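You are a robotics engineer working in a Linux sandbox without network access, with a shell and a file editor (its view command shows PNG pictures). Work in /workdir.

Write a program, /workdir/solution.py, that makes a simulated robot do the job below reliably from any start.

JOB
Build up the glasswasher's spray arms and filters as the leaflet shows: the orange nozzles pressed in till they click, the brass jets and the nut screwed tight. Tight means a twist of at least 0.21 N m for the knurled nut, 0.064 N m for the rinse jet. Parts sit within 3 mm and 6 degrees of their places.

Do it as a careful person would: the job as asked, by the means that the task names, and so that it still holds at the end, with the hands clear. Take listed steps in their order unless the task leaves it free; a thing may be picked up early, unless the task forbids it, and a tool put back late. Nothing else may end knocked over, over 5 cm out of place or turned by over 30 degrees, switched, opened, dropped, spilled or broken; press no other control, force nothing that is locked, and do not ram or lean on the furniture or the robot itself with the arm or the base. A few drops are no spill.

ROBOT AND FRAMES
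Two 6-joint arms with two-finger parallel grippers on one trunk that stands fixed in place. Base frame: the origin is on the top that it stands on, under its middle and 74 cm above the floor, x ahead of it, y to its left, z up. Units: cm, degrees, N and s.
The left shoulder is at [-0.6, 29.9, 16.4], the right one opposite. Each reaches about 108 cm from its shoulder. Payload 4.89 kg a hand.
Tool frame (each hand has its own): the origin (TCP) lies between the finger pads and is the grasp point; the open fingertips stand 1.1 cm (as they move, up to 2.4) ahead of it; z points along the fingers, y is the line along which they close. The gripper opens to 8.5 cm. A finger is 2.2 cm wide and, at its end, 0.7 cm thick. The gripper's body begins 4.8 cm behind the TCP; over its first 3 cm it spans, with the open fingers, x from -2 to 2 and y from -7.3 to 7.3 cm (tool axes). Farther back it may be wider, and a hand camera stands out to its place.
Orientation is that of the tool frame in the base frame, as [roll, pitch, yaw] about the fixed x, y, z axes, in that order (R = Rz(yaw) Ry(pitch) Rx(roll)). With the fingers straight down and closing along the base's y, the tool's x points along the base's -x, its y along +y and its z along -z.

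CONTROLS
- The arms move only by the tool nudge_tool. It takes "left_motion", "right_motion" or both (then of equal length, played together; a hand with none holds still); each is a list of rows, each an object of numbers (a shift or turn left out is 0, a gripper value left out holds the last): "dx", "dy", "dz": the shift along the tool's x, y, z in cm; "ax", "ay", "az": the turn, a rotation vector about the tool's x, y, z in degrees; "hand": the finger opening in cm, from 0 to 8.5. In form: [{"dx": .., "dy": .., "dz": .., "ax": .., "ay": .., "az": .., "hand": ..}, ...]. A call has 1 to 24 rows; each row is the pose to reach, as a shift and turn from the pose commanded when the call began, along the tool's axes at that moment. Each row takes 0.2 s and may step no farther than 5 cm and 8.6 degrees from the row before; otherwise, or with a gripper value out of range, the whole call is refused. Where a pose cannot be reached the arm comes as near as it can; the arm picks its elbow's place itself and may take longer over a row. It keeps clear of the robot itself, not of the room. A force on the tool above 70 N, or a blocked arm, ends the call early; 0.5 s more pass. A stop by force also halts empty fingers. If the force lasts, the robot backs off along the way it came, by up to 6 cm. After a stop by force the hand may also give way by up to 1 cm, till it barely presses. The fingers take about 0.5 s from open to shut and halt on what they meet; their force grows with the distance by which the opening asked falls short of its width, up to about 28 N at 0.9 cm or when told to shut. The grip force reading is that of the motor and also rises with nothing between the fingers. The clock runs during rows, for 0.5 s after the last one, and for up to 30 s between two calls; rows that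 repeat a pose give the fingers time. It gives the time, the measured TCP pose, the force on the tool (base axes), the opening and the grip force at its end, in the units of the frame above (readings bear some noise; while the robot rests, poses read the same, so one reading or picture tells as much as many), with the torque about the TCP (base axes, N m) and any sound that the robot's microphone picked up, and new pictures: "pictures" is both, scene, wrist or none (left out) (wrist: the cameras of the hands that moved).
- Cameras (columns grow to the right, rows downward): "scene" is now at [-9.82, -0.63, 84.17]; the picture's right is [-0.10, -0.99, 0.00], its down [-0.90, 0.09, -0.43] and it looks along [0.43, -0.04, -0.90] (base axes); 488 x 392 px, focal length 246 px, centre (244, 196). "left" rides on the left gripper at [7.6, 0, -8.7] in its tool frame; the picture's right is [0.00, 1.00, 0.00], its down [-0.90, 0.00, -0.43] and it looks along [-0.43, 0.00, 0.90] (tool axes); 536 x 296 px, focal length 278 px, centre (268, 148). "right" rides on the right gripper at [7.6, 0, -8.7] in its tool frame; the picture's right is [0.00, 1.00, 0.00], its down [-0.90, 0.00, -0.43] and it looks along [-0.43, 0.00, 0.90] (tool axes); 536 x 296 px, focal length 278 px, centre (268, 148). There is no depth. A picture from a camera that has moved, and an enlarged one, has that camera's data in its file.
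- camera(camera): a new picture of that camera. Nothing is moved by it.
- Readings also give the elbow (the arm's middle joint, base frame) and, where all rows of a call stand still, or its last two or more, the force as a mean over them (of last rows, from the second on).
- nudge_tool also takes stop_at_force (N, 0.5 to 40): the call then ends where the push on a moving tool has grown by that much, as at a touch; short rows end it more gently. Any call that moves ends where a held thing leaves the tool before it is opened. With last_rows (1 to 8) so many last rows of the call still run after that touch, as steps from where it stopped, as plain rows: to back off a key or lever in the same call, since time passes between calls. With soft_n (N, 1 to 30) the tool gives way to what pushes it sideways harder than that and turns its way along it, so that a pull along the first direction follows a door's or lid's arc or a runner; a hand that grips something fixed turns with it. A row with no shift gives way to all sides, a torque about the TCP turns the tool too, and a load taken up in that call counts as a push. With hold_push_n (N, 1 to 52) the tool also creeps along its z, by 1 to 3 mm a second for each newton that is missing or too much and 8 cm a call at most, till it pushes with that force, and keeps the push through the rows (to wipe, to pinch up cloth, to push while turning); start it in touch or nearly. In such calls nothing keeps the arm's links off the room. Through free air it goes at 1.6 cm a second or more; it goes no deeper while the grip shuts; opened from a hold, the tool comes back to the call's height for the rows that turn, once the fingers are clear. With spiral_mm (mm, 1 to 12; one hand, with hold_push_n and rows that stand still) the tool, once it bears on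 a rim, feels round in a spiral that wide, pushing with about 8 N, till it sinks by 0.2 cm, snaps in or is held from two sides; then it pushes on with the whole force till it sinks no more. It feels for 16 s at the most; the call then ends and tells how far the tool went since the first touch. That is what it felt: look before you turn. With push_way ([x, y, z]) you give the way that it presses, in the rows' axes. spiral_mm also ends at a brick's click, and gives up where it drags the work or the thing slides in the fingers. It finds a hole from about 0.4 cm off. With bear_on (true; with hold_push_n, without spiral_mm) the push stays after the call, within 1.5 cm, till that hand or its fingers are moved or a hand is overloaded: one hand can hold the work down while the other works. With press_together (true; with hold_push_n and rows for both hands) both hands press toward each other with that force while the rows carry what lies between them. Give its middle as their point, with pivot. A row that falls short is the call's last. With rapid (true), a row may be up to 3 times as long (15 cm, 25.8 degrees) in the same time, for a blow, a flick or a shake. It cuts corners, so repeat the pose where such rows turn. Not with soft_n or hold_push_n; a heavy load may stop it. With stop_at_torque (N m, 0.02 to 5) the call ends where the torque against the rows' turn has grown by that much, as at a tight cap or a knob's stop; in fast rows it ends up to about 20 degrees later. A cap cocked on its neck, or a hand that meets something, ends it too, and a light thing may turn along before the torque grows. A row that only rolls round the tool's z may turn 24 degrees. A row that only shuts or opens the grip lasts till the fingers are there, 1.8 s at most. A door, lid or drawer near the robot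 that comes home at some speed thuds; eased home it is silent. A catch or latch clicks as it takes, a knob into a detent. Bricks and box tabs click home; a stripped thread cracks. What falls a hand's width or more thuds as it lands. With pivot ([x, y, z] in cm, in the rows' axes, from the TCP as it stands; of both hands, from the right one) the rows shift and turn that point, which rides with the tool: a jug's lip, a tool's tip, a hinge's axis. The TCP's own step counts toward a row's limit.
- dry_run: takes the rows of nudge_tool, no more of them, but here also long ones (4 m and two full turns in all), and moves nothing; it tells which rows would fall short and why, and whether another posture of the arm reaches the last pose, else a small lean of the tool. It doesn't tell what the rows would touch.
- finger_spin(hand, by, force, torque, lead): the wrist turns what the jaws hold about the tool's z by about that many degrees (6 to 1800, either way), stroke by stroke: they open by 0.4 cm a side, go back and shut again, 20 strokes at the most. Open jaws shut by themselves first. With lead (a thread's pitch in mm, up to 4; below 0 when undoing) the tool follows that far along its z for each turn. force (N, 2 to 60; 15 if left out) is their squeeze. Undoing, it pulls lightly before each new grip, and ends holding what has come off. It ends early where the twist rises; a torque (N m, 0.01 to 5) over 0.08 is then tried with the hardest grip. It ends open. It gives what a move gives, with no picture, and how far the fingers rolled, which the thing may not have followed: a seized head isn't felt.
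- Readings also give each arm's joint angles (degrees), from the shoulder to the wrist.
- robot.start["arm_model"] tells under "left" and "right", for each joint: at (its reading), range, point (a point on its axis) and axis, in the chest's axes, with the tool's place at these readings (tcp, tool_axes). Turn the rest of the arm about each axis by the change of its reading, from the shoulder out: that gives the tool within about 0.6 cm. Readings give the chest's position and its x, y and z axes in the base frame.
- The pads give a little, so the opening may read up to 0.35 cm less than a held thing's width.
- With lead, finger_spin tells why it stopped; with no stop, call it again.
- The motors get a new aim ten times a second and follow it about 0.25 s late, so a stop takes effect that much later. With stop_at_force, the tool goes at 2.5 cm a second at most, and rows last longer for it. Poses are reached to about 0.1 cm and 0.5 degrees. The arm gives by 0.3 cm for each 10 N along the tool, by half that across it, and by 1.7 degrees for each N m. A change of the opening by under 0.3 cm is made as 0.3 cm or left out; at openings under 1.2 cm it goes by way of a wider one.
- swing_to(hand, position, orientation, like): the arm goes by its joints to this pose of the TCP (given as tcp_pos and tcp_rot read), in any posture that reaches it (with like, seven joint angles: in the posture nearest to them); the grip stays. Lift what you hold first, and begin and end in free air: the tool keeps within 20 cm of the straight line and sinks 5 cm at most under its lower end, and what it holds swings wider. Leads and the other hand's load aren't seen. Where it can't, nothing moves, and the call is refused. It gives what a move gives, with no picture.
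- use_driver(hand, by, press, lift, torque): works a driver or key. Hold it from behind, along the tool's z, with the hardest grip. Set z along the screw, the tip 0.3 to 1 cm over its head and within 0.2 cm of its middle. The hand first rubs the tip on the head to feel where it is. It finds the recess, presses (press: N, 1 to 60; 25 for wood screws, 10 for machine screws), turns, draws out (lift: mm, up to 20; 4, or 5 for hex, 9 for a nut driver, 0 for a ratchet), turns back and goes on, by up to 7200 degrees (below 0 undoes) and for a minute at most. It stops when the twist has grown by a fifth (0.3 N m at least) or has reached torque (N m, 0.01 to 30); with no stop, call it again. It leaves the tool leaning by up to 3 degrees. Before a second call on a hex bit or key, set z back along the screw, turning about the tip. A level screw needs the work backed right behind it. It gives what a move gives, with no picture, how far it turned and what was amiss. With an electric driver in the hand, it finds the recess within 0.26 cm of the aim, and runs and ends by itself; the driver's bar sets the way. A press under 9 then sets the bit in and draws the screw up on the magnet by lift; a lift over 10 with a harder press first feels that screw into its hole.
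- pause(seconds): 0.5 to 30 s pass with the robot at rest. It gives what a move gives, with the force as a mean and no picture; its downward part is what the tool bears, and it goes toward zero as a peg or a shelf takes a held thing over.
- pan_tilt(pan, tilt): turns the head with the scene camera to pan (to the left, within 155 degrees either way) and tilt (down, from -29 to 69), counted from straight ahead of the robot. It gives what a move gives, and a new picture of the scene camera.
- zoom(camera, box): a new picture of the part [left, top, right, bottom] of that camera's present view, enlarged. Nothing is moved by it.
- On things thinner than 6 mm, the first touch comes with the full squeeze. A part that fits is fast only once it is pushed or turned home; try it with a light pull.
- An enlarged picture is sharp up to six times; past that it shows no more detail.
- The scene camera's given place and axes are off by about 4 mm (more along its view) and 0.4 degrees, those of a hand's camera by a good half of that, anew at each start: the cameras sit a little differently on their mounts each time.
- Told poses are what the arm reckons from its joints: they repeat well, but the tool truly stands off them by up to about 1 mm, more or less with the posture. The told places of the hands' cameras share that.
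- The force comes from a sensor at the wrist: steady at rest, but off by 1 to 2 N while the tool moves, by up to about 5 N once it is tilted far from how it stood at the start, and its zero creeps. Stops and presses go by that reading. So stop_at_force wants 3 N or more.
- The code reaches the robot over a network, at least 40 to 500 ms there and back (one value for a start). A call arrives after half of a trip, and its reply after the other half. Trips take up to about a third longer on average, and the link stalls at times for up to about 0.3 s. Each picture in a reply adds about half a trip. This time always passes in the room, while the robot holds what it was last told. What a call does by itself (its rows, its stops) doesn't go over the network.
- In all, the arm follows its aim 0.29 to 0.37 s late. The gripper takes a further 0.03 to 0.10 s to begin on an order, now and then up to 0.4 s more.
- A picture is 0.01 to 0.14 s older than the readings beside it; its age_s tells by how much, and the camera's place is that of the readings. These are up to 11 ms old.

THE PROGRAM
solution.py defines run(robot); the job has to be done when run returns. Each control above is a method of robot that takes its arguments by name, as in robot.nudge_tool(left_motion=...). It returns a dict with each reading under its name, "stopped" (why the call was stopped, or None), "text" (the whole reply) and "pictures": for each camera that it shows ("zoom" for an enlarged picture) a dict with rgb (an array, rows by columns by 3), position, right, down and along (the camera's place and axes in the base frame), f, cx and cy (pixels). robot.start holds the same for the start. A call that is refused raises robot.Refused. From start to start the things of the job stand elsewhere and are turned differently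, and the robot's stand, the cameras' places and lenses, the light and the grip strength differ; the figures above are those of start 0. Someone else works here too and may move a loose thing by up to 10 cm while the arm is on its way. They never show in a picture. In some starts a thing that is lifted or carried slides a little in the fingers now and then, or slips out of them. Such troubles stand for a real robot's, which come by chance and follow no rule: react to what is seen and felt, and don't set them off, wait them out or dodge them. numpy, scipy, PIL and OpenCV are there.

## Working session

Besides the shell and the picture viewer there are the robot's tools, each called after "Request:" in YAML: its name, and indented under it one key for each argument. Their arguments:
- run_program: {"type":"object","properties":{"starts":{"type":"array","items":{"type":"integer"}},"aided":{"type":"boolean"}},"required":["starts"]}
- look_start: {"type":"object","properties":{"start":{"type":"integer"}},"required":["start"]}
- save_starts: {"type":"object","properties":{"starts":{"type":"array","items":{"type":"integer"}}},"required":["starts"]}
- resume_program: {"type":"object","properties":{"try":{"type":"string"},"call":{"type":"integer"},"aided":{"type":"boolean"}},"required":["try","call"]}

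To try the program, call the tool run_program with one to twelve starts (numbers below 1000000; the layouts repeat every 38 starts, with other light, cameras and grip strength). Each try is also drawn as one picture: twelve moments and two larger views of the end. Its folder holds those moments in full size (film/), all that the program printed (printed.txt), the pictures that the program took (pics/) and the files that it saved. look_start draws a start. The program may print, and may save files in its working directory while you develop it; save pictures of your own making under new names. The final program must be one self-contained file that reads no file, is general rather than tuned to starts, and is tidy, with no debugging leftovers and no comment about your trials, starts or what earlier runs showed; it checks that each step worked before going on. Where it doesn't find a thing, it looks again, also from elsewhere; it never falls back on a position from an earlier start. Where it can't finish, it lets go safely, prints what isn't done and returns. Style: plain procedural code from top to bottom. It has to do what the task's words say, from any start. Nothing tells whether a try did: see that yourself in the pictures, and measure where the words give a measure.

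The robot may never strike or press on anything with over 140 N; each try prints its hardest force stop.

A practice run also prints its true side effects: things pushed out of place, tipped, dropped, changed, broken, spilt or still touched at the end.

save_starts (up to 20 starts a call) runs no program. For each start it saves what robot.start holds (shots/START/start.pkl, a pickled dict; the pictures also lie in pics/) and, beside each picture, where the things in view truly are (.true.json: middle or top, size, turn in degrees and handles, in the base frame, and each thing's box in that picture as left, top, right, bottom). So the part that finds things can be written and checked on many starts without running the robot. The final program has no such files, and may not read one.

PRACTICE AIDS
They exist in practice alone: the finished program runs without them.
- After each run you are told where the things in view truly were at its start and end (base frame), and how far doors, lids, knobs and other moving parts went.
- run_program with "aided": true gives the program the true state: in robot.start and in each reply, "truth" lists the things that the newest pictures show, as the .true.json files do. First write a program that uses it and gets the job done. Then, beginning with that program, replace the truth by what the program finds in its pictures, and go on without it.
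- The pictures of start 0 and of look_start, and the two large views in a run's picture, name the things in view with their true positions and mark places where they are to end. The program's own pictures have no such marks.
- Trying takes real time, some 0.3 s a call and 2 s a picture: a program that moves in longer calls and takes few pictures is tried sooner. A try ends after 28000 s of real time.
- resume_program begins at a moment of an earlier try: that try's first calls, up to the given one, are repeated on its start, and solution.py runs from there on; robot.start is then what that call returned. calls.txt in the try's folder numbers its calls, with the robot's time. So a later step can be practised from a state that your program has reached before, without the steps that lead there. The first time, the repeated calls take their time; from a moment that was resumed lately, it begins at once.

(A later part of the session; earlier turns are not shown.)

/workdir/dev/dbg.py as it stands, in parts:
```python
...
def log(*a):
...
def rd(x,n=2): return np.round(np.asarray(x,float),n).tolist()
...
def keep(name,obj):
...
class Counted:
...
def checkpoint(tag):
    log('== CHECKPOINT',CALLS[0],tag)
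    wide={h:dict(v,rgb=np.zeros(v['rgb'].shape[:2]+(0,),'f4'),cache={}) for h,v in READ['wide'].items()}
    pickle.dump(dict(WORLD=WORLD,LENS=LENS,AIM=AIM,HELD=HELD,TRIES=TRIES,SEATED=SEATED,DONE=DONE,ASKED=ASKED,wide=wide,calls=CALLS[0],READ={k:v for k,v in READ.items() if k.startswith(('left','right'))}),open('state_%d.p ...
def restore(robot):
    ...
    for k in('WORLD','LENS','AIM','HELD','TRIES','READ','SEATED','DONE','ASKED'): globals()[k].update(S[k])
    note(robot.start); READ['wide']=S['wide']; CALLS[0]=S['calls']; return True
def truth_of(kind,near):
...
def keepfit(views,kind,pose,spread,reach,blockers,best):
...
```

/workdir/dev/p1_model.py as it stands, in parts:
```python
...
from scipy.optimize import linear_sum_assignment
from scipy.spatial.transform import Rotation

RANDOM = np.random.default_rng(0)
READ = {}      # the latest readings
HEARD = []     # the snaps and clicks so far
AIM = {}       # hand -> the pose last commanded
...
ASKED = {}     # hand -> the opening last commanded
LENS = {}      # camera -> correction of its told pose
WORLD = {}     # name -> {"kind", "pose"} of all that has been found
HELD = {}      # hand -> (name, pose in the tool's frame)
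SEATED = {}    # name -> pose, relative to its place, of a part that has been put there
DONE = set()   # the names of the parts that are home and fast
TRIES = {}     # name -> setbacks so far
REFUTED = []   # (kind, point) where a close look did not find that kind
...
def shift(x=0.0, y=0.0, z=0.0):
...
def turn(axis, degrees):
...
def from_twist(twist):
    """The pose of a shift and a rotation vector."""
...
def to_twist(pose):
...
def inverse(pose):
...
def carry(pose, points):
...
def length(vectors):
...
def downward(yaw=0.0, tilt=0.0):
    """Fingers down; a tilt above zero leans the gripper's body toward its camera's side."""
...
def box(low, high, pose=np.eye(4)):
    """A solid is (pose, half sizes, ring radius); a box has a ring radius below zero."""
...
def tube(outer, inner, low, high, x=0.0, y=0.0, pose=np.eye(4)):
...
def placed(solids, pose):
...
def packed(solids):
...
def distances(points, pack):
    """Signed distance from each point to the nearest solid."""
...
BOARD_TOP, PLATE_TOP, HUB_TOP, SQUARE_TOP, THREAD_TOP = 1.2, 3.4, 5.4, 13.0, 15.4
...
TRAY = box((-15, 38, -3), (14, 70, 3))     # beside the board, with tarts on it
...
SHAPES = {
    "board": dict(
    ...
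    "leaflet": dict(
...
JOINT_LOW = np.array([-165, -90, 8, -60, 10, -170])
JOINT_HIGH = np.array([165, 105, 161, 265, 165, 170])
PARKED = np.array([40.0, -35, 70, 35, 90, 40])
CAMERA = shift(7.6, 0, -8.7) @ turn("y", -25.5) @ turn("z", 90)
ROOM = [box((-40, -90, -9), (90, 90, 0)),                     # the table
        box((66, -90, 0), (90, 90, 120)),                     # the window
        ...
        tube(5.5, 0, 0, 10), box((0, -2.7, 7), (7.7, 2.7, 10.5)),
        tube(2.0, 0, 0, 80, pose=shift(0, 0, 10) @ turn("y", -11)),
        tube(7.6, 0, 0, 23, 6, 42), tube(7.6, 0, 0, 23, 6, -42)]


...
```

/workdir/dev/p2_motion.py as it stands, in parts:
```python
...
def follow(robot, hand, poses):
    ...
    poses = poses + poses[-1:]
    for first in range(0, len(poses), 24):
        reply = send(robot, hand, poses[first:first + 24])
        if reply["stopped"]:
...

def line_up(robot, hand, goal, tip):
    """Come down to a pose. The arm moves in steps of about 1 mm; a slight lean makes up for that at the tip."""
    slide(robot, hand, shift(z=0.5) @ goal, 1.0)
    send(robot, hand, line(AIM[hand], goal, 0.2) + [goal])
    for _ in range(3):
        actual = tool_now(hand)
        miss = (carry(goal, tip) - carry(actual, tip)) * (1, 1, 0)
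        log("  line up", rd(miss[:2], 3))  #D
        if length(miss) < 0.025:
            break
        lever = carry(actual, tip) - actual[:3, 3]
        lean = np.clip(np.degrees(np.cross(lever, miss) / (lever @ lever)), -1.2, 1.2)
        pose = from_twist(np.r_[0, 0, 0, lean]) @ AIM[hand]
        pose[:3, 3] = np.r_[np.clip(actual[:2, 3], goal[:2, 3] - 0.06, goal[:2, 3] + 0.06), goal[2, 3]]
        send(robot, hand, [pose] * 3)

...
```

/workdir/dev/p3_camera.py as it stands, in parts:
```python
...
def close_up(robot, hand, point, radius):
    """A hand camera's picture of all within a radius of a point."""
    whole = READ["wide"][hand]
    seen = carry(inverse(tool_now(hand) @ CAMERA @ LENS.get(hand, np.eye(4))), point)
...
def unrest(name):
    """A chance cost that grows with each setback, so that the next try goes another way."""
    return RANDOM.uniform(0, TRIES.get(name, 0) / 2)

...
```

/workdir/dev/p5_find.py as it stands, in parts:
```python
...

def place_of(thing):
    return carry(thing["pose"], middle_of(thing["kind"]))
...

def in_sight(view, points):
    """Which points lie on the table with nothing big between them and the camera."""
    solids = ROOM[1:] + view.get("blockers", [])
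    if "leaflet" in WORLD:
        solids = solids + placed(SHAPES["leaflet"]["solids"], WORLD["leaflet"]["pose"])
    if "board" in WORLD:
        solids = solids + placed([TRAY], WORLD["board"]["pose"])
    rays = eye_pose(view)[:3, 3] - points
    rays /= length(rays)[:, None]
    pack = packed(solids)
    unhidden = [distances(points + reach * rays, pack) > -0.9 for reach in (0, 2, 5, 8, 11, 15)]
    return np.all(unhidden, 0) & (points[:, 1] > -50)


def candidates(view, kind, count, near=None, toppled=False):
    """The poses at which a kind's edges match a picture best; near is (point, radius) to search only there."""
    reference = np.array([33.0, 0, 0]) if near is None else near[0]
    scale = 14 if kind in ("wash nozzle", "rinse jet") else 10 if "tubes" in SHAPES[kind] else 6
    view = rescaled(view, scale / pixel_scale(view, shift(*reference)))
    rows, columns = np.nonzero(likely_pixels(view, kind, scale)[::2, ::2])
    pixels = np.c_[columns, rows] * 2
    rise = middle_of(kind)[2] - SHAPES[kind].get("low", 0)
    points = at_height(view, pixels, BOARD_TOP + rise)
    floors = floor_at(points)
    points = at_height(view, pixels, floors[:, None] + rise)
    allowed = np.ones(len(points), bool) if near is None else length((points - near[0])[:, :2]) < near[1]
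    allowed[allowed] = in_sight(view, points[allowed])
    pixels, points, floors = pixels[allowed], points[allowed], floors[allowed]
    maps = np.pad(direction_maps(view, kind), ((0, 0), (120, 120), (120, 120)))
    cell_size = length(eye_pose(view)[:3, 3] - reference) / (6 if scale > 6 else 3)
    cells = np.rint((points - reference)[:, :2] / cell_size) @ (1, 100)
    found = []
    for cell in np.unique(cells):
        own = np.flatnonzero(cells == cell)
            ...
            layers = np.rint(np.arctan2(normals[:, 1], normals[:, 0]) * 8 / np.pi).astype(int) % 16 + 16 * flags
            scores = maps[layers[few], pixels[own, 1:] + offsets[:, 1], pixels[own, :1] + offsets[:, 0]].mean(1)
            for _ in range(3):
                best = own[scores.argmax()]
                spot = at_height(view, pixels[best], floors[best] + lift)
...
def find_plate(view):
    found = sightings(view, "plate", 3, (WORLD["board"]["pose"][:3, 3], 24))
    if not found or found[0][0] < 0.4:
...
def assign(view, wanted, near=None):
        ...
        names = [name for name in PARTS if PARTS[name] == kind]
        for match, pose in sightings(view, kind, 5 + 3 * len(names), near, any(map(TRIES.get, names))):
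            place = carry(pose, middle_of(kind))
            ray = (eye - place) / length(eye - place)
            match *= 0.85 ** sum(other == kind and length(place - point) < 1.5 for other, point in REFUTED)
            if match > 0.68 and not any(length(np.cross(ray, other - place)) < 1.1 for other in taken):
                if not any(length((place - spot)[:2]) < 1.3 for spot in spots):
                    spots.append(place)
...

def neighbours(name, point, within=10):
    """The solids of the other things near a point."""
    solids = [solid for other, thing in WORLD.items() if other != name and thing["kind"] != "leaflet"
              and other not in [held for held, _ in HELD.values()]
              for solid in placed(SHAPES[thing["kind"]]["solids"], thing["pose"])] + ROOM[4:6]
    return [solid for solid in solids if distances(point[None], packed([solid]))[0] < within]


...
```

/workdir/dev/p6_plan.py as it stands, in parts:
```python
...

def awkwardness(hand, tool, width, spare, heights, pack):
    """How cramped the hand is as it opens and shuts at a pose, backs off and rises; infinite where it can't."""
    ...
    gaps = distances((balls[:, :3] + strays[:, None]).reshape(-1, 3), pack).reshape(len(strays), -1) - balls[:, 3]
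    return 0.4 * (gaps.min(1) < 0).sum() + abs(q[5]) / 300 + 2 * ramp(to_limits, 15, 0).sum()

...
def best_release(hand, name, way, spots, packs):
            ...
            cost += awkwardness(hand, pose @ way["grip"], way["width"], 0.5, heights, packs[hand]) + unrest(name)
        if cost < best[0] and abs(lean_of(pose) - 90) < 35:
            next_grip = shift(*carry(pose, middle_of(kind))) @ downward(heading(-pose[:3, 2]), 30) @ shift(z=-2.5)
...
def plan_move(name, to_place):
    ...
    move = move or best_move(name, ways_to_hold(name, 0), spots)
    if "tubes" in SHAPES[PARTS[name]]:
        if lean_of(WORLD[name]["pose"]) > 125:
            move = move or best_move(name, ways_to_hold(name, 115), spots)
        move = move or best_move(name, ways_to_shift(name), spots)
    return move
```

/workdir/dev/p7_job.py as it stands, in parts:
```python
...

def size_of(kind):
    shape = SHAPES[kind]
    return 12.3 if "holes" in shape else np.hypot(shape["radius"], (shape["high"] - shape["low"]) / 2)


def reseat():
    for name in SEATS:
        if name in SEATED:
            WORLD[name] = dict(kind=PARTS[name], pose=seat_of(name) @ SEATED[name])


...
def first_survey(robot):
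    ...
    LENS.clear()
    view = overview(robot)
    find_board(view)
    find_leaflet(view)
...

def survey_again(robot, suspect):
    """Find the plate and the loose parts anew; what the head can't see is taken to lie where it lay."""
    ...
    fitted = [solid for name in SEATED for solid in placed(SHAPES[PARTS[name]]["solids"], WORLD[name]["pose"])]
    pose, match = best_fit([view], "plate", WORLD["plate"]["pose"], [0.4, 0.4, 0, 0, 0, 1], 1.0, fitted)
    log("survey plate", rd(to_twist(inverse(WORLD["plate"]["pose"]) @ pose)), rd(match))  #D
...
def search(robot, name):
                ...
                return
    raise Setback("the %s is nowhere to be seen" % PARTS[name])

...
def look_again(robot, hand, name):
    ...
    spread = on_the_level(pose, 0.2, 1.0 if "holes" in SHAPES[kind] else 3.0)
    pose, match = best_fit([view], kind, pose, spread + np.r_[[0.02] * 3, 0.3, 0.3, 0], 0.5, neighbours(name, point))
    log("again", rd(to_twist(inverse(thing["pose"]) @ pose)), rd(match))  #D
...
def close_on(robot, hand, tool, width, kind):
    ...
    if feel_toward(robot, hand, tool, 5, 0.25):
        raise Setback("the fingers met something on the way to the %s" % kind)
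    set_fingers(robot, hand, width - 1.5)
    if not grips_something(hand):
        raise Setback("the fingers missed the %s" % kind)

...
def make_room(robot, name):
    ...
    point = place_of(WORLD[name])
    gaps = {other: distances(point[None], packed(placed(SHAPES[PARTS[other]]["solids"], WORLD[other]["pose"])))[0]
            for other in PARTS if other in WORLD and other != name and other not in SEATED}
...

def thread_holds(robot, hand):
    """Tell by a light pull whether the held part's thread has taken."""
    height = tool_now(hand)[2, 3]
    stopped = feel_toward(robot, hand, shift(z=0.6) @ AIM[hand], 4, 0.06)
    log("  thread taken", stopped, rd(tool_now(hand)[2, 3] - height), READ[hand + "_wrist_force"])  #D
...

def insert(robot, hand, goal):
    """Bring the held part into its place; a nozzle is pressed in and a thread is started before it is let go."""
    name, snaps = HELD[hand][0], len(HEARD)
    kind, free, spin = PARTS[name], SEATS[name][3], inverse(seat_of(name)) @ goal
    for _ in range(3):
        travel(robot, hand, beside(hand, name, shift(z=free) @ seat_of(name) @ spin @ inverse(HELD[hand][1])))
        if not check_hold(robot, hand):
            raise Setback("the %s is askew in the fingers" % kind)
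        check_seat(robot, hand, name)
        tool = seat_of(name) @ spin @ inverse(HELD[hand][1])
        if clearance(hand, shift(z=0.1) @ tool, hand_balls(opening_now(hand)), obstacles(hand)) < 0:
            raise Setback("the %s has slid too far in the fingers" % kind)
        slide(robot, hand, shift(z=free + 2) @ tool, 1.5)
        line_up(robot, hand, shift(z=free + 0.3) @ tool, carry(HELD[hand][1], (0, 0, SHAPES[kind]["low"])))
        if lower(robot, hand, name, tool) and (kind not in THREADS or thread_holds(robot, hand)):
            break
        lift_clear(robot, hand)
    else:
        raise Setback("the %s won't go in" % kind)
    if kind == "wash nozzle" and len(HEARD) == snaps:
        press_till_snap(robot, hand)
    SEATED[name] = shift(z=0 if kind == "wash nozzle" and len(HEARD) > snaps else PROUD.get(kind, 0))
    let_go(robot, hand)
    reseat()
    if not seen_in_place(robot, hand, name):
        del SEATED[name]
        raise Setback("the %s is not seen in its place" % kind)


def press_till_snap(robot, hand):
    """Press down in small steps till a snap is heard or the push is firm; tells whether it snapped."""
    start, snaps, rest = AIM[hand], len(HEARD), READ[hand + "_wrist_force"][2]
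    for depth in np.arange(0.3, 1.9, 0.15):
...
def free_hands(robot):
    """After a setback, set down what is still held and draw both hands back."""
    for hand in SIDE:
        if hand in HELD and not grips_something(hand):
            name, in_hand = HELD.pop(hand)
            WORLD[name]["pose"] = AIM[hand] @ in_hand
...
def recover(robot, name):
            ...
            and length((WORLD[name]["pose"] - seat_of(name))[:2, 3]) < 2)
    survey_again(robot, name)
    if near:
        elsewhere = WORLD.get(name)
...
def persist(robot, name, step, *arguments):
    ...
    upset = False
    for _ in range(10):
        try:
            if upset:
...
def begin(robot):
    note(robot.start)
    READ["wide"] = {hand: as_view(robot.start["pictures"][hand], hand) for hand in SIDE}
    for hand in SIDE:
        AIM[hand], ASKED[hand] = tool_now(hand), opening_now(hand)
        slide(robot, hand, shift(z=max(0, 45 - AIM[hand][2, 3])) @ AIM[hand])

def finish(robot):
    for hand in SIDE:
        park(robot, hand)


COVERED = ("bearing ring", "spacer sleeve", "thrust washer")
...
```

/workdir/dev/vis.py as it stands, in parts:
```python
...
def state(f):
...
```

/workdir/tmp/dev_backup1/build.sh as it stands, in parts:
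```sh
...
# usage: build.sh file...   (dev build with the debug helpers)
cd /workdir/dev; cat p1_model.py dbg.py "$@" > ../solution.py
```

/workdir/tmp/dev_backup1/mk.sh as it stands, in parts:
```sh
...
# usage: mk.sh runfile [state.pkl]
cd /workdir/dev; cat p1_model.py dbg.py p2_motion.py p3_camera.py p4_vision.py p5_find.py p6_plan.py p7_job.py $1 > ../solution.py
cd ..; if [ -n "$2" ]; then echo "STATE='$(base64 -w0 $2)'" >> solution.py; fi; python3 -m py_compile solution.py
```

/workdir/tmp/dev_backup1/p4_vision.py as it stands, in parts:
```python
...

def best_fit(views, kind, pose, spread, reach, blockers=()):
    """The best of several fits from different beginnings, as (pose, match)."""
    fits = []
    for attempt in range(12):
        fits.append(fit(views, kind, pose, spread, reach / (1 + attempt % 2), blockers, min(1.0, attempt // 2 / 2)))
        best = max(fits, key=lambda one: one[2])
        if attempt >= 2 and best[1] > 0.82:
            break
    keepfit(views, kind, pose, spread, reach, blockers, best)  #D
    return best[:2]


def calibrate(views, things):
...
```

```bash
cd /workdir; cp -r dev tmp/dev_backup2; cat > tmp/edit.py <<'EOF'
import sys
def sub(f,old,new):
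    p='/workdir/dev/'+f; s=open(p).read()
    assert s.count(old)==1,(f,s.count(old),old[:70])
    open(p,'w').write(s.replace(old,new))
def subfn(f,name,new):
    "replace a whole top-level function"
    import re
    p='/workdir/dev/'+f; s=open(p).read()
    m=re.search(r'^def %s\(.*?(?=^\S|\Z)'%name,s[:],re.S|re.M)
    start=s.index('def %s('%name); rest=s[start:]; n=re.search(r'\n\n\n?(?=\S)',rest); end=start+(n.start() if n else len(rest.rstrip('\n')))
    open(p,'w').write(s[:start]+new.strip('\n')+s[end:])
EOF
cat > tmp/e1.py <<'EOF'
exec(open('/workdir/tmp/edit.py').read())
# A
sub('p1_model.py','JOINT_HIGH = np.array([165, 105, 161,','JOINT_HIGH = np.array([165, 105, 158,')
sub('p1_model.py','''        tube(2.0, 0, 0, 80, pose=shift(0, 0, 10) @ turn("y", -11)),
        tube(7.6, 0, 0, 23, 6, 42), tube(7.6, 0, 0, 23, 6, -42)]
''','''        tube(2.0, 0, 0, 80, pose=shift(0, 0, 10) @ turn("y", -11))] + SHOULDERS
''')
sub('p1_model.py','ROOM = [box((-40','SHOULDERS = [tube(7.6, 0, 0, 23, 6, 42), tube(7.6, 0, 0, 23, 6, -42)]\nROOM = [box((-40')
sub('p6_plan.py','''    return 0.4 * (gaps.min(1) < 0).sum() + abs(q[5]) / 300 + 2 * ramp(to_limits, 15, 0).sum()''',
'''    trunk = packed(SHOULDERS + arm_balls(hand, q)[1] + arm_balls(OTHER[hand], PARKED)[1])
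    to_trunk = (distances(balls[:, :3], trunk) - balls[:, 3]).min()
    return (0.4 * (gaps.min(1) < 0).sum() + abs(q[5]) / 300 + 2 * ramp(to_limits, 15, 0).sum()
            + 6 * ramp(to_trunk, 4, 0))''')
sub('p2_motion.py','''    for first in range(0, len(poses), 24):
        reply = send(robot, hand, poses[first:first + 24])''','''    for first in range(0, len(poses), 22):
        reply = send(robot, hand, poses[first:first + 22])''')
sub('p7_job.py','''        raise Setback("the fingers met something on the way to the %s" % kind)
    set_fingers(robot, hand, width - 1.5)''','''        raise Setback("the fingers met something on the way to the %s" % kind)
    if length((tool_now(hand) - tool)[:3, 3]) > 0.35:
        raise Setback("the hand fell short of the %s" % kind)
    set_fingers(robot, hand, width - 1.5)''')
sub('p3_camera.py','return RANDOM.uniform(0, TRIES.get(name, 0) / 2)','return RANDOM.uniform(0, min(2.0, TRIES.get(name, 0) / 2))')
# F
subfn('p4_vision.py','best_fit','''
def best_fit(views, kind, pose, spread, reach, blockers=()):
    """The best of several fits from different beginnings, as (pose, match)."""
    fits = [fit(views, kind, pose, np.array(spread) / 3, reach / 4, blockers)]
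    for attempt in range(12):
        fits.append(fit(views, kind, pose, spread, reach / (1 + attempt % 2), blockers, min(1.0, attempt // 2 / 2)))
        best = max(fits, key=lambda one: one[2])
        if attempt >= 2 and best[1] > 0.82:
            break
    keepfit(views, kind, pose, spread, reach, blockers, best)  #D
    return best[:2]
''')
# B
subfn('p2_motion.py','line_up','''
def line_up(robot, hand, goal, tip):
    """Bring a point of the tool to where it is at the goal: the arm moves in steps of 1 mm, a lean does the rest."""
    for _ in range(3):
        actual = tool_now(hand)
        miss = (carry(goal, tip) - carry(actual, tip)) * (1, 1, 0)
        if length(miss) < 0.025:
            break
        lever = carry(actual, tip) - actual[:3, 3]
        lean = np.clip(np.degrees(np.cross(lever, miss) / (lever @ lever)), -1.2, 1.2)
        pose = from_twist(np.r_[0, 0, 0, lean]) @ AIM[hand]
        pose[:3, 3] = np.r_[np.clip(actual[:2, 3], goal[:2, 3] - 0.06, goal[:2, 3] + 0.06), goal[2, 3]]
        send(robot, hand, [pose] * 3)
    log("  line up", rd(miss[:2], 3))  #D
''')
subfn('p7_job.py','lower','''
def touch_down(robot, hand, name, tool, force):
    """Lower a held part till the push has grown by a force; gives how far it then is over its place."""
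    rim = SEATS[name][2]
    for low, step in ((rim + 0.3, 0.2), (rim - 0.6, 0.06), (0.3, 0.25), (-0.8, 0.06)):
        drop = AIM[hand][2, 3] - tool[2, 3] - low
        if drop > 0.15 and feel_toward(robot, hand, shift(z=-drop) @ AIM[hand], force, step):
            break
    log("  at", rd(tool_now(hand)[:3, 3] - tool[:3, 3], 3), READ[hand + "_wrist_force"])  #D
    return tool_now(hand)[2, 3] - tool[2, 3]


def drop_in(robot, hand, name, tool):
    """Lower a loosely fitting part into its place, feeling round where it sticks; tells whether it got there."""
    height, felt_round = np.inf, False
    for _ in range(8):
        before, height = height, touch_down(robot, hand, name, tool, 6)
        if height < 0.25:
            return height > -0.6
        if before - height < 0.1:
            if felt_round:
                break
            felt_round = True
            send(robot, hand, [AIM[hand]] * 2, hold_push_n=8, spiral_mm=3, push_way=(-AIM[hand][2, :3]).tolist())
    return False


def work_in(robot, hand, name, tool):
    """Work a nozzle into its hole with small turns, and only then press it hard; tells whether it went in."""
    start, in_hand, snaps, rest = AIM[hand], HELD[hand][1], len(HEARD), READ[hand + "_wrist_force"][2]
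    inside = 0.6 - 0.035 * abs(SEATS[name][1][0, 3])  # the arm rocks, the more the farther out it is pressed
    trail = []  #D
    for depth in np.arange(0.3, 2.6, 0.15):
        turns = [in_hand @ turn("z", degrees) @ inverse(in_hand) for degrees in (6, 12, 6, 0, -6, -12, -6, 0, 0, 0)]
        send(robot, hand, [shift(z=-depth) @ start @ one for one in turns])
        height, push = tool_now(hand)[2, 3] - tool[2, 3], READ[hand + "_wrist_force"][2] - rest
        trail.append("%.2f:%.0f" % (height, push))  #D
        if len(HEARD) > snaps or push > (24 if height < inside else 7):
            break
    log("  worked", *trail, "snap" * (len(HEARD) > snaps))  #D
    slide(robot, hand, shift(z=0.1) @ tool_now(hand))
    return len(HEARD) > snaps or -0.3 < height < inside
''')
subfn('p7_job.py','thread_holds','''
def start_thread(robot, hand, name, tool):
    """Set a screwed part on its thread, and tell by a light pull whether the thread has taken it."""
    height = touch_down(robot, hand, name, tool, 3)
    stopped = feel_toward(robot, hand, shift(z=0.7) @ AIM[hand], 8, 0.06)
    log("  thread taken", stopped, rd(tool_now(hand)[2, 3] - tool[2, 3] - height), READ[hand + "_wrist_force"])  #D
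    return stopped and tool_now(hand)[2, 3] - tool[2, 3] < height + 0.25
''')
subfn('p7_job.py','insert','''
def insert(robot, hand, goal):
    """Bring the held part into its place; a nozzle is pressed in and a thread is started before it is let go."""
    name, snaps = HELD[hand][0], len(HEARD)
    kind, free, spin = PARTS[name], SEATS[name][3], inverse(seat_of(name)) @ goal
    put_in = start_thread if kind in THREADS else work_in if kind in PROUD else drop_in
    for attempt in range(6):
        travel(robot, hand, beside(hand, name, shift(z=free) @ seat_of(name) @ spin @ inverse(HELD[hand][1])))
        if not check_hold(robot, hand):
            raise Setback("the %s is askew in the fingers" % kind)
        check_seat(robot, hand, name)
        aside = carry(turn("z", 137 * attempt), (0.14 * (attempt > 0), 0, 0))
        tool = shift(*aside) @ seat_of(name) @ spin @ inverse(HELD[hand][1])
        if clearance(hand, shift(z=0.3) @ tool, hand_balls(opening_now(hand)), obstacles(hand)) < -0.1:
            raise Setback("the %s has slid too far in the fingers" % kind)
        slide(robot, hand, shift(z=free + 2) @ tool, 1.5)
        slide(robot, hand, shift(z=free + 0.8) @ tool, 1.0)
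        send(robot, hand, line(AIM[hand], shift(z=free + 0.3) @ tool, 0.2) + [shift(z=free + 0.3) @ tool])
        if kind in PROUD:
            line_up(robot, hand, AIM[hand], carry(HELD[hand][1], (0, 0, SHAPES[kind]["low"])))
        if put_in(robot, hand, name, tool):
            break
        lift_clear(robot, hand)
    else:
        raise Setback("the %s won't go in" % kind)
    SEATED[name] = shift(z=0 if kind == "wash nozzle" and len(HEARD) > snaps else PROUD.get(kind, 0))
    let_go(robot, hand)
    reseat()
    if not seen_in_place(robot, hand, name):
        del SEATED[name]
        raise Setback("the %s is not seen in its place" % kind)
''')
EOF
python3 tmp/e1.py; grep -h "thread taken" runs/0*/log.txt | head; grep -h -B8 -A8 "thread taken" runs/023_start16/log.txt | cut -c1-250 | head -60
```

```text
[984]   thread taken True -0.01 [0.4, -0.1, -0.2]
```

```bash
cd /workdir; grep -l "thread taken" runs/0*/log.txt; grep -h -B8 -A12 "thread taken" runs/0*/log.txt | cut -c1-330 | head -60; grep -h "  at " runs/023_start16/log.txt | cut -c1-100 | head -30
```

```text
runs/022_start0/log.txt
[972] pull True 0.01 [-0.2, -0.4, 0.3]
[974] down 0.0 [-0.3, -0.5, 0.9]
[977] pull True 0.0 [0.0, -0.2, 0.1]
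[979] down -0.01 [0.0, -0.5, 0.9]
[984]   thread taken True -0.01 [0.4, -0.1, -0.2]
[986] True
[987] pull True -0.06 [0.4, -0.1, -0.1]
[989] down -0.06 [0.3, -0.3, 0.7]
[994] in place? rinse jet 1 [-0.08, 0.1, 0.01, 0.01, -0.37, -0.0] 0.96
[994] True
[1002] again [-0.09, 0.12, 0.0, 0.02, 0.01, 0.0] 0.89
[1007]     finger_spin {'hand': 'left', 'by': 1339.2, 'lead': 1.25, 'torque': 0.1} ['fingers rolled: 947.0', 'strokes: 8', 'stopped: the twist at the wrist rose to the torque asked for']
[1077]   spun [0.08, 0.01, -0.11] -9.8 [0.5, -0.1, 0.9]
[1082]   twist 1.0 0.11 rest 0.0
[147]   at [-0.006, -0.038, 0.052] [-0.3, 0.1, 0.6]
[191]   at [0.036, -0.014, 0.061] [-0.2, 0.1, 1.0]
[247]   at [0.058, -0.006, -0.068] [0.1, -0.3, 1.0]
[364]   at [0.028, 0.047, 0.069] [-1.6, 1.0, 1.2]
[417]   at [0.016, 0.033, 0.023] [0.3, -0.5, 0.8]
[555]   at [-0.007, -0.064, 0.618] [0.8, 0.5, 2.0]
[560]   at [0.043, -0.034, 0.358] [0.3, 0.2, 1.6]
[704]   at [0.078, -0.022, 0.284] [0.1, -0.2, 2.0]
[863]   at [0.059, -0.026, 0.743] [0.5, -0.1, 2.6]
[868]   at [-0.051, 0.014, 0.183] [-0.3, -0.7, 3.5]
[1015]   at [0.007, -0.064, 0.585] [-0.2, -0.7, 2.4]
[1019]   at [-0.003, -0.064, 0.285] [-0.3, -0.3, 2.8]
[1106]   at [0.078, 0.004, 0.107] [0.0, 0.6, 3.1]
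[1211]   at [0.126, 0.058, 0.645] [0.8, -0.4, 2.6]
[1216]   at [0.076, -0.022, 0.125] [-0.8, 0.2, 3.5]
[1273]   at [0.008, 0.004, -0.011] [0.3, 0.2, 1.6]
[1325]   at [0.026, -0.008, 0.036] [0.1, 1.0, -1.6]
[1368]   at [0.054, -0.016, -0.083] [0.2, 0.1, 1.2]
```

```bash
cd /workdir; cat > tmp/e2.py <<'EOF'
exec(open('/workdir/tmp/edit.py').read())
sub('p7_job.py','shift(z=0.7) @ AIM[hand], 8, 0.06)','shift(z=0.6) @ AIM[hand], 4, 0.06)')
sub('p1_model.py','from scipy.spatial.transform import Rotation','from scipy.spatial import KDTree\nfrom scipy.spatial.transform import Rotation')
sub('p1_model.py','LENS = {}      # camera -> correction of its told pose\n','LENS = {}      # camera -> correction of its told pose\nFIRST = {}     # camera -> its first picture\n')
sub('p3_camera.py','whole = READ["wide"][hand]','whole = FIRST[hand]')
sub('p7_job.py','''    READ["wide"] = {hand: as_view(robot.start["pictures"][hand], hand) for hand in SIDE}
    for hand in SIDE:
''','''    for hand in SIDE:
        FIRST[hand] = as_view(robot.start["pictures"][hand], hand)
''')
sub('p7_job.py','''    view = overview(robot)
    find_board(view)''','''    view = FIRST["scene"] = overview(robot)
    find_board(view)''')
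# size_of moves up
sub('p7_job.py','''def size_of(kind):
    shape = SHAPES[kind]
    return 12.3 if "holes" in shape else np.hypot(shape["radius"], (shape["high"] - shape["low"]) / 2)


''','')
sub('p5_find.py','def place_of(thing):','''def size_of(kind):
    shape = SHAPES[kind]
    return np.hypot(shape["radius"], (shape["high"] - shape["low"]) / 2) if "tubes" in shape else 12.3


def solids_of(names):
    return [solid for name in names for solid in placed(SHAPES[WORLD[name]["kind"]]["solids"], WORLD[name]["pose"])]


def place_of(thing):''')
subfn('p5_find.py','in_sight','''
def in_sight(view, points):
    """Which points lie on the table with nothing big, and no part that is in its place, before them."""
    big = ROOM[1:] + view.get("blockers", []) + solids_of({"leaflet"} & set(WORLD))
    big += placed([TRAY], WORLD["board"]["pose"])
    rays = eye_pose(view)[:3, 3] - points
    rays /= length(rays)[:, None]
    shown = points[:, 1] > -50
    for solids, depth, reaches in ((big, 0.9, (0, 2, 5, 8, 11, 15)), (solids_of(SEATED), 0, range(16))):
        for reach in reaches if solids else ():
            shown &= distances(points + reach * rays, packed(solids)) > -depth
    return shown


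def changes(view, earlier):
    """The points of the table at which two pictures from the head differ."""
    points = np.mgrid[6:64:0.5, -52:46:0.5, 0:1].reshape(3, -1).T
    points[:, 2] = floor_at(points) + 0.8
    now, then = (cv2.remap(smoothed(one, 3), project(one, points)[None].astype("f4"), None, cv2.INTER_LINEAR)[0]
                 for one in (view, earlier))
    ratios = np.log((now + 15) / (then + 15))
    return points[length(ratios - np.median(ratios, 0)) > 0.25]


def credit(view, kind, points):
    """How far a match at each point is believed: less where none is expected, least where one was refuted."""
    factors = np.ones(len(points))
    if "expected" in view:
        factors[view["expected"].query(points[:, :2])[0] > 0.8] = 0.85
    for point in [point for other, point in REFUTED if other == kind]:
        factors[length((points - point)[:, :2]) < 1.5] *= 0 if view["camera"] == "scene" else 0.9
    return factors
''')
sub('p5_find.py','''    points = at_height(view, pixels, BOARD_TOP + rise)
    floors = floor_at(points)
    points = at_height''','''    floors = floor_at(at_height(view, pixels, BOARD_TOP + rise))
    if reference[2] - size_of(kind) > floor_at(reference) + 0.3:
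        floors[:] = reference[2] - rise
    points = at_height''')
sub('p5_find.py','''    maps = np.pad(''','''    factors = credit(view, kind, points)
    maps = np.pad(''')
sub('p5_find.py','''pixels[own, :1] + offsets[:, 0]].mean(1)
''','''pixels[own, :1] + offsets[:, 0]].mean(1)
            scores *= factors[own]
''')
subfn('p5_find.py','sightings','''
def sightings(view, kind, guesses):
    """Guessed poses fitted to the picture, as (match, pose), the best first."""
    fits = [fit([view], kind, pose, freedom(kind, 0.2, 0.2, 6), 0.5) for pose in guesses]
    return sorted(((match, settled(kind, pose)) for pose, match, _ in fits), key=lambda pair: -pair[0])
''')
sub('p5_find.py','''sightings(view, "plate", 3, (WORLD["board"]["pose"][:3, 3], 24))''','''sightings(view, "plate", candidates(view, "plate", 3, (WORLD["board"]["pose"][:3, 3], 24)))''')
sub('p5_find.py','''        for match, pose in sightings(view, kind, 5 + 3 * len(names), near, any(map(TRIES.get, names))):
            place = carry(pose, middle_of(kind))
            ray = (eye - place) / length(eye - place)
            match *= 0.85 ** sum(other == kind and length(place - point) < 1.5 for other, point in REFUTED)
            if match > 0.68 and not any(length(np.cross(ray, other - place)) < 1.1 for other in taken):
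''','''        guesses = candidates(view, kind, 5 + 3 * len(names), near, any(map(TRIES.get, names)))
        guesses += [WORLD[name]["pose"] for name in names if name in wanted and name in WORLD]
        for match, pose in sightings(view, kind, guesses):
            place = carry(pose, middle_of(kind))
            ray = (eye - place) / length(eye - place)
            match *= (match > 0.68) * credit(view, kind, place[None])[0]
            if match and not any(length(np.cross(ray, other - place)) < 1.1 for other in taken):
''')
subfn('p5_find.py','neighbours','''
def neighbours(name, point, within=10):
    """The solids of the other things near a point."""
    skipped = [name, "leaflet"] + [held for held, _ in HELD.values()]
    solids = solids_of(other for other in WORLD if other not in skipped) + ROOM[4:6]
    return [solid for solid in solids if distances(point[None], packed([solid]))[0] < within]
''')
subfn('p7_job.py','survey_again','''
def survey_again(robot):
    """Find the plate and the loose parts anew; what the head can't see is taken to lie where it lay."""
    view = overview(robot)
    pose, match = best_fit([view], "plate", WORLD["plate"]["pose"], [0.4, 0.4, 0, 0, 0, 1], 1.0, solids_of(SEATED))
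    log("survey plate", rd(to_twist(inverse(WORLD["plate"]["pose"]) @ pose)), rd(match))  #D
    if match < 0.5:
        find_plate(view)
    elif length(pose[:3, 3] - WORLD["plate"]["pose"][:3, 3]) > 0.3:
        WORLD["plate"]["pose"] = pose
    reseat()
    loose = [name for name in PARTS if name not in SEATED]
    before = [WORLD[name] for name in loose if name in WORLD]
    before = [thing for thing in before if credit(view, thing["kind"], place_of(thing)[None])[0]]
    view["expected"] = KDTree(np.vstack([changes(view, FIRST["scene"]), *map(place_of, before)])[:, :2])
    if loose:
        assign(view, loose)
    for thing in before:
        missing = [name for name in loose if name not in WORLD and PARTS[name] == thing["kind"]]
        if missing and all(length(place_of(thing) - place_of(WORLD[name])) > 1.3 for name in PARTS if name in WORLD):
            WORLD[missing[0]] = thing
    log("survey", {n: rd(place_of(WORLD[n]), 1) + [rd(WORLD[n].get("match", 0))] if n in WORLD else None for n in loose})  #D
''')
sub('p7_job.py','    survey_again(robot, name)\n','    survey_again(robot)\n')
sub('p7_job.py','''    raise Setback("the %s is nowhere to be seen" % PARTS[name])''','''    REFUTED.clear()
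    raise Setback("the %s is nowhere to be seen" % PARTS[name])''')
sub('p7_job.py','''distances(point[None], packed(placed(SHAPES[PARTS[other]]["solids"], WORLD[other]["pose"])))[0]''','''distances(point[None], packed(solids_of([other])))[0]''')
# D
sub('p6_plan.py','def awkwardness(','''def ways_by_the_hub(name):
    """Grips along an arm, on the ends of its hub, to move it away from what it lies against."""
    shape = SHAPES[PARTS[name]]
    width = 2 * shape["solids"][1][1][0]
    for yaw, aside in itertools.product((90, 270), (0, -0.4, 0.4)):
        grip = shift(z=shape["thick"] + 0.12) @ downward(yaw) @ shift(aside, 0, -fingertip(width))
        yield dict(cost=2 * abs(aside), pose=WORLD[name]["pose"], grip=grip, width=width, rest=np.eye(4))


def awkwardness(''')
sub('p6_plan.py','''    if "tubes" in SHAPES[PARTS[name]]:
        if lean_of(WORLD[name]["pose"]) > 125:
            move = move or best_move(name, ways_to_hold(name, 115), spots)
        move = move or best_move(name, ways_to_shift(name), spots)
    return move''','''    if "holes" in SHAPES[PARTS[name]]:
        return move or best_move(name, ways_by_the_hub(name), spots)
    if lean_of(WORLD[name]["pose"]) > 125:
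        move = move or best_move(name, ways_to_hold(name, 115), spots)
    return move or best_move(name, ways_to_shift(name), spots)''')
sub('p6_plan.py','''        if cost < best[0] and abs(lean_of(pose) - 90) < 35:''','''        for degrees in (-12, 12) if spots is None and kind == "wash nozzle" and cost < best[0] else ():
            turned = pose @ turn("z", degrees) @ way["grip"]
            cost += 5 * (clearance(hand, turned, hand_balls(way["width"]), packs[hand]) < 0.03)
        if cost < best[0] and abs(lean_of(pose) - 90) < 35:''')
sub('p7_job.py','''    for _ in range(10):
        try:''','''    for _ in range(12):
        try:''')
sub('p7_job.py','''def finish(robot):
    for hand in SIDE:
        park(robot, hand)
''','''def finish(robot):
    free_hands(robot)
    for hand in SIDE:
        park(robot, hand)
''')
sub('dbg.py','''    wide={h:dict(v,rgb=np.zeros(v['rgb'].shape[:2]+(0,),'f4'),cache={}) for h,v in READ['wide'].items()}''','''    wide={h:dict(v,rgb=np.zeros(v['rgb'].shape[:2]+(0,),'f4'),cache={}) for h,v in FIRST.items() if h!='scene'}
    if tag=='survey': keep('first',dict(FIRST['scene'],whole=None))''')
sub('dbg.py','''READ['wide']=S['wide']; CALLS[0]=S['calls']; return True''','''FIRST.update(S['wide']); CALLS[0]=S['calls']; FIRST['scene']=None; return True''')
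EOF
python3 tmp/e2.py
cat > dev/p8_run.py <<'EOF'


def run(robot):
    robot = Counted(robot)  #D
    begin(robot)
    going = persist(robot, "plate", first_survey)
    checkpoint("survey")  #D
    for _ in range(3):
        for name in ORDER:
            going = going and (name in DONE or persist(robot, name, fit_part, name))
        going = going and persist(robot, "review", review) and len(DONE) < len(ORDER)
    persist(robot, "plate", finish)
    missing = [name for name in ORDER if name not in DONE]
    print("Not done: " + ", ".join(missing) if missing else "All parts are in their places.")
    log("END", missing, TRIES)  #D
EOF
python3 - <<'EOF'
exec(open('/workdir/tmp/edit.py').read())
sub('p7_job.py','''    reseat()
    DONE.add(name)''','''    reseat()
    DONE.add(name)
    checkpoint(name)  #D''')
EOF
cat > dev/final.sh <<'EOF'
#!/bin/bash
cd /workdir/dev; cat p1_model.py p2_motion.py p3_camera.py p4_vision.py p5_find.py p6_plan.py p7_job.py p8_run.py | grep -v '#D$' > ../solution.py
cd ..; python3 -m py_compile solution.py; grep -nE "\b(log|rd|keep|keepfit|trace|checkpoint|Counted)\(" solution.py | grep -v np.log; awk 'length>120{print FILENAME": "FNR" long"}' solution.py; wc -l solution.py
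EOF
chmod +x dev/final.sh; dev/final.sh; python3 -m pyflakes solution.py 2>&1 | head
```

```text
solution.py: 1128 long
solution.py: 1208 long
solution.py: 1227 long
solution.py: 1676 long
1900 solution.py
python3.13: No module named pyflakes
```

```bash
cd /workdir; for s in 0 3 7 16; do echo "== $s"; ls runs/023_start$s/state_* | tr '\n' ' ' | sed 's/runs[^ ]*state_//g'; ls runs/023_start$s/pics/*_scene.png | wc -l; grep -n "SETBACK\|CHECKPOINT" runs/023_start$s/log.txt | cut -c1-90 | tail -14; done
```

```text
== 0
124.pkl 151.pkl 178.pkl 244.pkl 309.pkl 374.pkl 442.pkl 50.pkl 622.pkl 74.pkl 99.pkl 14
155:[1232] SETBACK wash nozzle 5 the wash nozzle is not seen in its place
161:[1296] SETBACK wash nozzle 5 the wash nozzle is not where it was
166:[1349] SETBACK wash nozzle 5 the wash nozzle is not where it was
182:[1462] == CHECKPOINT 622 wash nozzle 5
203:[1642] SETBACK wash nozzle 6 the wash nozzle is not seen in its place
209:[1704] SETBACK wash nozzle 6 the wash nozzle is not where it was
213:[1744] SETBACK wash nozzle 6 there is no room to grip the wash nozzle
217:[1782] SETBACK wash nozzle 6 the wash nozzle is not where it was
221:[1973] SETBACK wash nozzle 6 the wash nozzle is not where it was
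225:[2273] SETBACK wash nozzle 6 the wash nozzle is not where it was
228:[2719] SETBACK wash nozzle 6 the wash nozzle is nowhere to be seen
232:[3013] SETBACK wash nozzle 6 the wash nozzle is not where it was
235:[3469] SETBACK wash nozzle 6 the wash nozzle is nowhere to be seen
238:[3922] SETBACK wash nozzle 6 the wash nozzle is nowhere to be seen
== 3
118.pkl 144.pkl 42.pkl 68.pkl 94.pkl 11
11:[152] == CHECKPOINT 68 overflow pipe
20:[208] == CHECKPOINT 94 filter cup
30:[263] == CHECKPOINT 118 fine sieve
39:[322] == CHECKPOINT 144 bearing ring
46:[356] SETBACK wash arm the wash arm has slid too far in the fingers
54:[410] SETBACK wash arm the wash arm has moved
58:[444] SETBACK wash arm there is no room to grip the wash arm
62:[477] SETBACK wash arm there is no room to grip the wash arm
66:[515] SETBACK wash arm there is no room to grip the wash arm
70:[551] SETBACK wash arm there is no room to grip the wash arm
74:[586] SETBACK wash arm there is no room to grip the wash arm
78:[620] SETBACK wash arm there is no room to grip the wash arm
82:[656] SETBACK wash arm there is no room to grip the wash arm
86:[692] SETBACK wash arm there is no room to grip the wash arm
== 7
118.pkl 146.pkl 171.pkl 237.pkl 348.pkl 40.pkl 414.pkl 481.pkl 553.pkl 66.pkl 93.pkl 13
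105:[803] == CHECKPOINT 348 wash nozzle 2
129:[966] == CHECKPOINT 414 wash nozzle 3
151:[1113] == CHECKPOINT 481 wash nozzle 4
173:[1284] == CHECKPOINT 553 wash nozzle 5
200:[1501] SETBACK wash nozzle 6 the wash nozzle is not seen in its place
206:[1554] SETBACK wash nozzle 6 the wash nozzle is not where it was
210:[1704] SETBACK wash nozzle 6 the wash nozzle is not where it was
214:[1868] SETBACK wash nozzle 6 the wash nozzle is not where it was
220:[2056] SETBACK wash nozzle 6 the wash nozzle is not where it was
223:[2512] SETBACK wash nozzle 6 the wash nozzle is nowhere to be seen
226:[2956] SETBACK wash nozzle 6 the wash nozzle is nowhere to be seen
229:[3390] SETBACK wash nozzle 6 the wash nozzle is nowhere to be seen
232:[3827] SETBACK wash nozzle 6 the wash nozzle is nowhere to be seen
235:[4271] SETBACK wash nozzle 6 the wash nozzle is nowhere to be seen
== 16
118.pkl 168.pkl 192.pkl 257.pkl 320.pkl 402.pkl 42.pkl 469.pkl 514.pkl 565.pkl 590.pkl 615.pkl 639.pkl 69.pkl 92.pkl 13
183:[1226] == CHECKPOINT 565 wash nozzle 6
192:[1277] == CHECKPOINT 590 spacer sleeve
201:[1329] == CHECKPOINT 615 rinse arm
210:[1373] == CHECKPOINT 639 thrust washer
216:[1397] SETBACK knurled nut the fingers missed the knurled nut
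220:[1420] SETBACK knurled nut the knurled nut is not where it was
224:[1442] SETBACK knurled nut the knurled nut is not where it was
228:[1464] SETBACK knurled nut the knurled nut is not where it was
232:[1486] SETBACK knurled nut the knurled nut is not where it was
236:[1510] SETBACK knurled nut the knurled nut is not where it was
240:[1550] SETBACK knurled nut the knurled nut is not where it was
244:[1578] SETBACK knurled nut the knurled nut is not where it was
248:[1606] SETBACK knurled nut the knurled nut is not where it was
252:[1642] SETBACK knurled nut the knurled nut is not where it was
```

```bash
cd /workdir; sed -n 211,224p runs/023_start16/log.txt | cut -c1-420; cat > tmp/s.py <<'EOF'
exec(open('/workdir/dev/vis.py').read()); exec(open('dev/p6_plan.py').read()); exec(open('dev/p7_job.py').read())
def log(*a): print(*a)
for run,st,ns,name in (('023_start16',639,(2,),'knurled nut'),('023_start7',553,(2,3),'wash nozzle 6'),('023_start0',622,(6,),'wash nozzle 6'),('023_start3',144,(2,),'wash arm')):
    state('runs/%s/state_%d.pkl'%(run,st)); FIRST['scene']=mosaic(run,0); REFUTED.clear(); TRIES[name]=1
    print(run,{n:rd(place_of(w),1) for n,w in WORLD.items() if n in PARTS and n not in SEATED})
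    for n in ns:
        v=mosaic(run,n); ov=overview; overview=lambda r:v; t0=time.time(); survey_again(None); overview=ov; print('%.0fs'%(time.time()-t0),len(v['expected'].data))
        im=overlay(v,[(w['kind'],w['pose']) for n,w in WORLD.items() if n in PARTS and n not in SEATED])
        for p in project(v,np.c_[v['expected'].data,np.full(len(v['expected'].data),2.)]): cv2.circle(im,(int(p[0]),int(p[1])),1,(255,0,0),-1)
        Image.fromarray(im).save('tmp/s_%s.png'%run)
EOF
python3 tmp/s.py
```

```text
[1386] located knurled nut [13.99, -25.81, 0.95] 0.0 0.86
[1386] PLAN knurled nut left final lean 0.0 slant 0.0 0.0 spare 1.2 cost 0.71
[1394] again [0.01, 0.0, 0.0, -0.03, 0.01, -0.01] 0.86
[1395]    send left 3 None {} |  ['left hand out of reach, approached as far as the arm can: row 1 (row 1: the arm would meet the other arm; short by 0.6 cm and 0.0 degrees)']
[1396]    send left 16 None {'stop_at_force': 5} |  ['left hand out of reach, approached as far as the arm can: row 2 (row 2: the arm would meet the other arm; short by 0.4 cm and 0.0 degrees)']
[1397] SETBACK knurled nut the fingers missed the knurled nut
[1406] survey plate [-0.01, -0.01, 0.0, 0.0, 0.0, 0.07] 0.95
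[1406] survey {'knurled nut': [47.4, 3.5, 1.6, 0.74], 'rinse jet 1': [12.4, -9.8, 0.9, 0.83], 'rinse jet 2': [15.0, 1.6, 1.0, 0.97], 'rinse jet 3': [14.1, -19.8, 1.0, 0.97], 'rinse jet 4': [12.3, -7.8, 1.0, 0.93]}
[1420] located knurled nut [48.65, 3.01, 0.34] 42.51 0.39
[1420] SETBACK knurled nut the knurled nut is not where it was
[1429] survey plate [-0.01, -0.01, 0.0, 0.0, 0.0, 0.07] 0.95
[1429] survey {'knurled nut': [47.4, -1.2, 1.6, 0.73], 'rinse jet 1': [15.0, 1.6, 1.0, 0.96], 'rinse jet 2': [14.1, -19.8, 1.0, 0.93], 'rinse jet 3': [12.3, -7.8, 1.0, 0.92], 'rinse jet 4': [12.4, -9.8, 0.9, 0.84]}
[1442] located knurled nut [46.97, -2.46, 2.2] 112.02 0.3
[1442] SETBACK knurled nut the knurled nut is not where it was
023_start16 {'rinse jet 1': [15.0, 1.6, 1.0], 'rinse jet 2': [14.1, -19.8, 1.0], 'rinse jet 3': [12.3, -7.8, 1.0], 'rinse jet 4': [12.4, -9.8, 0.9], 'knurled nut': [14.0, -25.9, 1.0]}
survey plate [-0.02, -0.01, 0.0, -0.0, 0.0, 0.07] 0.89
survey {'knurled nut': [14.0, -25.9, 1.0, 0.94], 'rinse jet 1': [14.9, 1.6, 1.0, 0.96], 'rinse jet 2': [14.1, -19.8, 1.0, 0.96], 'rinse jet 3': [12.3, -7.8, 1.0, 0.93], 'rinse jet 4': [12.4, -9.9, 1.0, 0.84]}
3s 2383
023_start7 {'spacer sleeve': [38.3, -44.9, 1.1], 'rinse arm': [30.4, 24.0, 2.2], 'thrust washer': [56.8, -40.9, 0.5], 'knurled nut': [15.2, -21.5, 1.3], 'wash nozzle 6': [15.6, 3.0, 0.8], 'rinse jet 1': [15.4, -11.3, 1.0], 'rinse jet 2': [10.9, -4.5, 1.0], 'rinse jet 3': [10.3, -24.1, 1.0], 'rinse jet 4': [14.1, 1.9, 1.0]}
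survey plate [-0.01, 0.01, -0.0, -0.0, 0.0, 0.26] 0.86
survey {'spacer sleeve': [38.3, -44.9, 1.1, 0.9], 'rinse arm': [30.4, 24.0, 2.2, 0.88], 'thrust washer': [56.8, -40.9, 0.5, 0.98], 'knurled nut': [15.2, -21.5, 1.3, 0.89], 'wash nozzle 6': [18.4, -5.3, 2.0, 0.93], 'rinse jet 1': [10.3, -24.1, 1.0, 0.97], 'rinse jet 2': [10.9, -4.5, 1.0, 0.97], 'rinse jet 3': [14.1, 1.9, 1.0, 0.96], 'rinse jet 4': [15.4, -11.3, 1.0, 0.95]}
8s 2252
survey plate [-0.0, -0.0, -0.0, -0.0, 0.0, 0.26] 0.87
survey {'spacer sleeve': [38.3, -44.9, 1.1, 0.9], 'rinse arm': [30.4, 24.0, 2.2, 0.89], 'thrust washer': [56.8, -40.9, 0.5, 0.98], 'knurled nut': [15.2, -21.5, 1.3, 0.87], 'wash nozzle 6': [36.6, 7.6, 5.4, 0.69], 'rinse jet 1': [10.3, -24.1, 1.0, 0.98], 'rinse jet 2': [29.9, 16.5, 2.1, 0.96], 'rinse jet 3': [15.4, -11.3, 1.0, 0.96], 'rinse jet 4': [10.9, -4.5, 1.0, 0.95]}
8s 2383
023_start0 {'spacer sleeve': [37.0, -37.5, 1.1], 'rinse arm': [40.1, 31.5, 2.2], 'thrust washer': [53.2, -29.5, 0.5], 'knurled nut': [35.2, -36.6, 1.1], 'rinse jet 1': [10.6, -14.3, 1.0], 'rinse jet 2': [22.2, -23.5, 2.1], 'rinse jet 3': [25.2, -14.1, 2.1], 'rinse jet 4': [15.1, -9.3, 0.9]}
survey plate [-0.02, 0.01, -0.0, 0.0, -0.0, -0.14] 0.82
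survey {'spacer sleeve': [37.0, -37.5, 1.1, 0.89], 'rinse arm': [40.1, 31.5, 2.2, 0.91], 'thrust washer': [53.2, -29.5, 0.5, 0.98], 'knurled nut': [35.2, -36.6, 1.1, 0.75], 'wash nozzle 6': [26.8, 11.0, 5.4, 0.85], 'rinse jet 1': [22.2, -23.5, 2.1, 0.92], 'rinse jet 2': [10.6, -14.3, 1.0, 0.93], 'rinse jet 3': [25.2, -14.1, 2.1, 0.9], 'rinse jet 4': [15.1, -9.3, 0.9, 0.86]}
8s 2569
023_start3 {'wash arm': [30.5, 21.6, 2.4], 'spacer sleeve': [49.6, -24.3, 1.1], 'rinse arm': [31.3, 31.9, 2.2], 'thrust washer': [36.9, -29.7, 2.2], 'knurled nut': [19.4, -32.8, 2.1], 'wash nozzle 1': [14.5, -25.6, 0.8], 'wash nozzle 2': [14.9, 11.0, 0.8], 'wash nozzle 3': [10.7, 15.2, 0.8], 'wash nozzle 4': [20.0, 5.4, 2.0], 'wash nozzle 5': [10.8, 0.6, 0.7], 'wash nozzle 6': [14.9, 7.3, 0.8], 'rinse jet 1': [12.2, -17.7, 1.0], 'rinse jet 2': [22.7, -23.4, 2.1], 'rinse jet 3': [11.4, -9.2, 1.0], 'rinse jet 4': [17.5, -4.3, 2.1]}
survey plate [0.01, 0.05, -0.0, -0.0, -0.0, 0.1] 0.86
survey {'wash arm': [28.2, 17.4, 2.4, 0.98], 'spacer sleeve': [49.6, -24.3, 1.1, 0.89], 'rinse arm': [31.2, 31.9, 2.2, 0.92], 'thrust washer': [36.9, -29.7, 2.2, 0.93], 'knurled nut': [19.4, -32.8, 2.1, 0.97], 'wash nozzle 1': [14.9, 11.0, 0.8, 0.96], 'wash nozzle 2': [10.7, 15.2, 0.8, 0.91], 'wash nozzle 3': [10.8, 0.6, 0.7, 0.92], 'wash nozzle 4': [14.5, -25.6, 0.8, 0.94], 'wash nozzle 5': [14.9, 7.3, 0.8, 0.92], 'wash nozzle 6': [20.1, 5.5, 2.0, 0.89], 'rinse jet 1': [12.1, -17.7, 1.0, 0.96], 'rinse jet 2': [22.7, -23.4, 2.1, 0.95], 'rinse jet 3': [11.4, -9.2, 1.0, 0.96], 'rinse jet 4': [17.5, -4.3, 2.1, 0.84]}
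11s 1814
```

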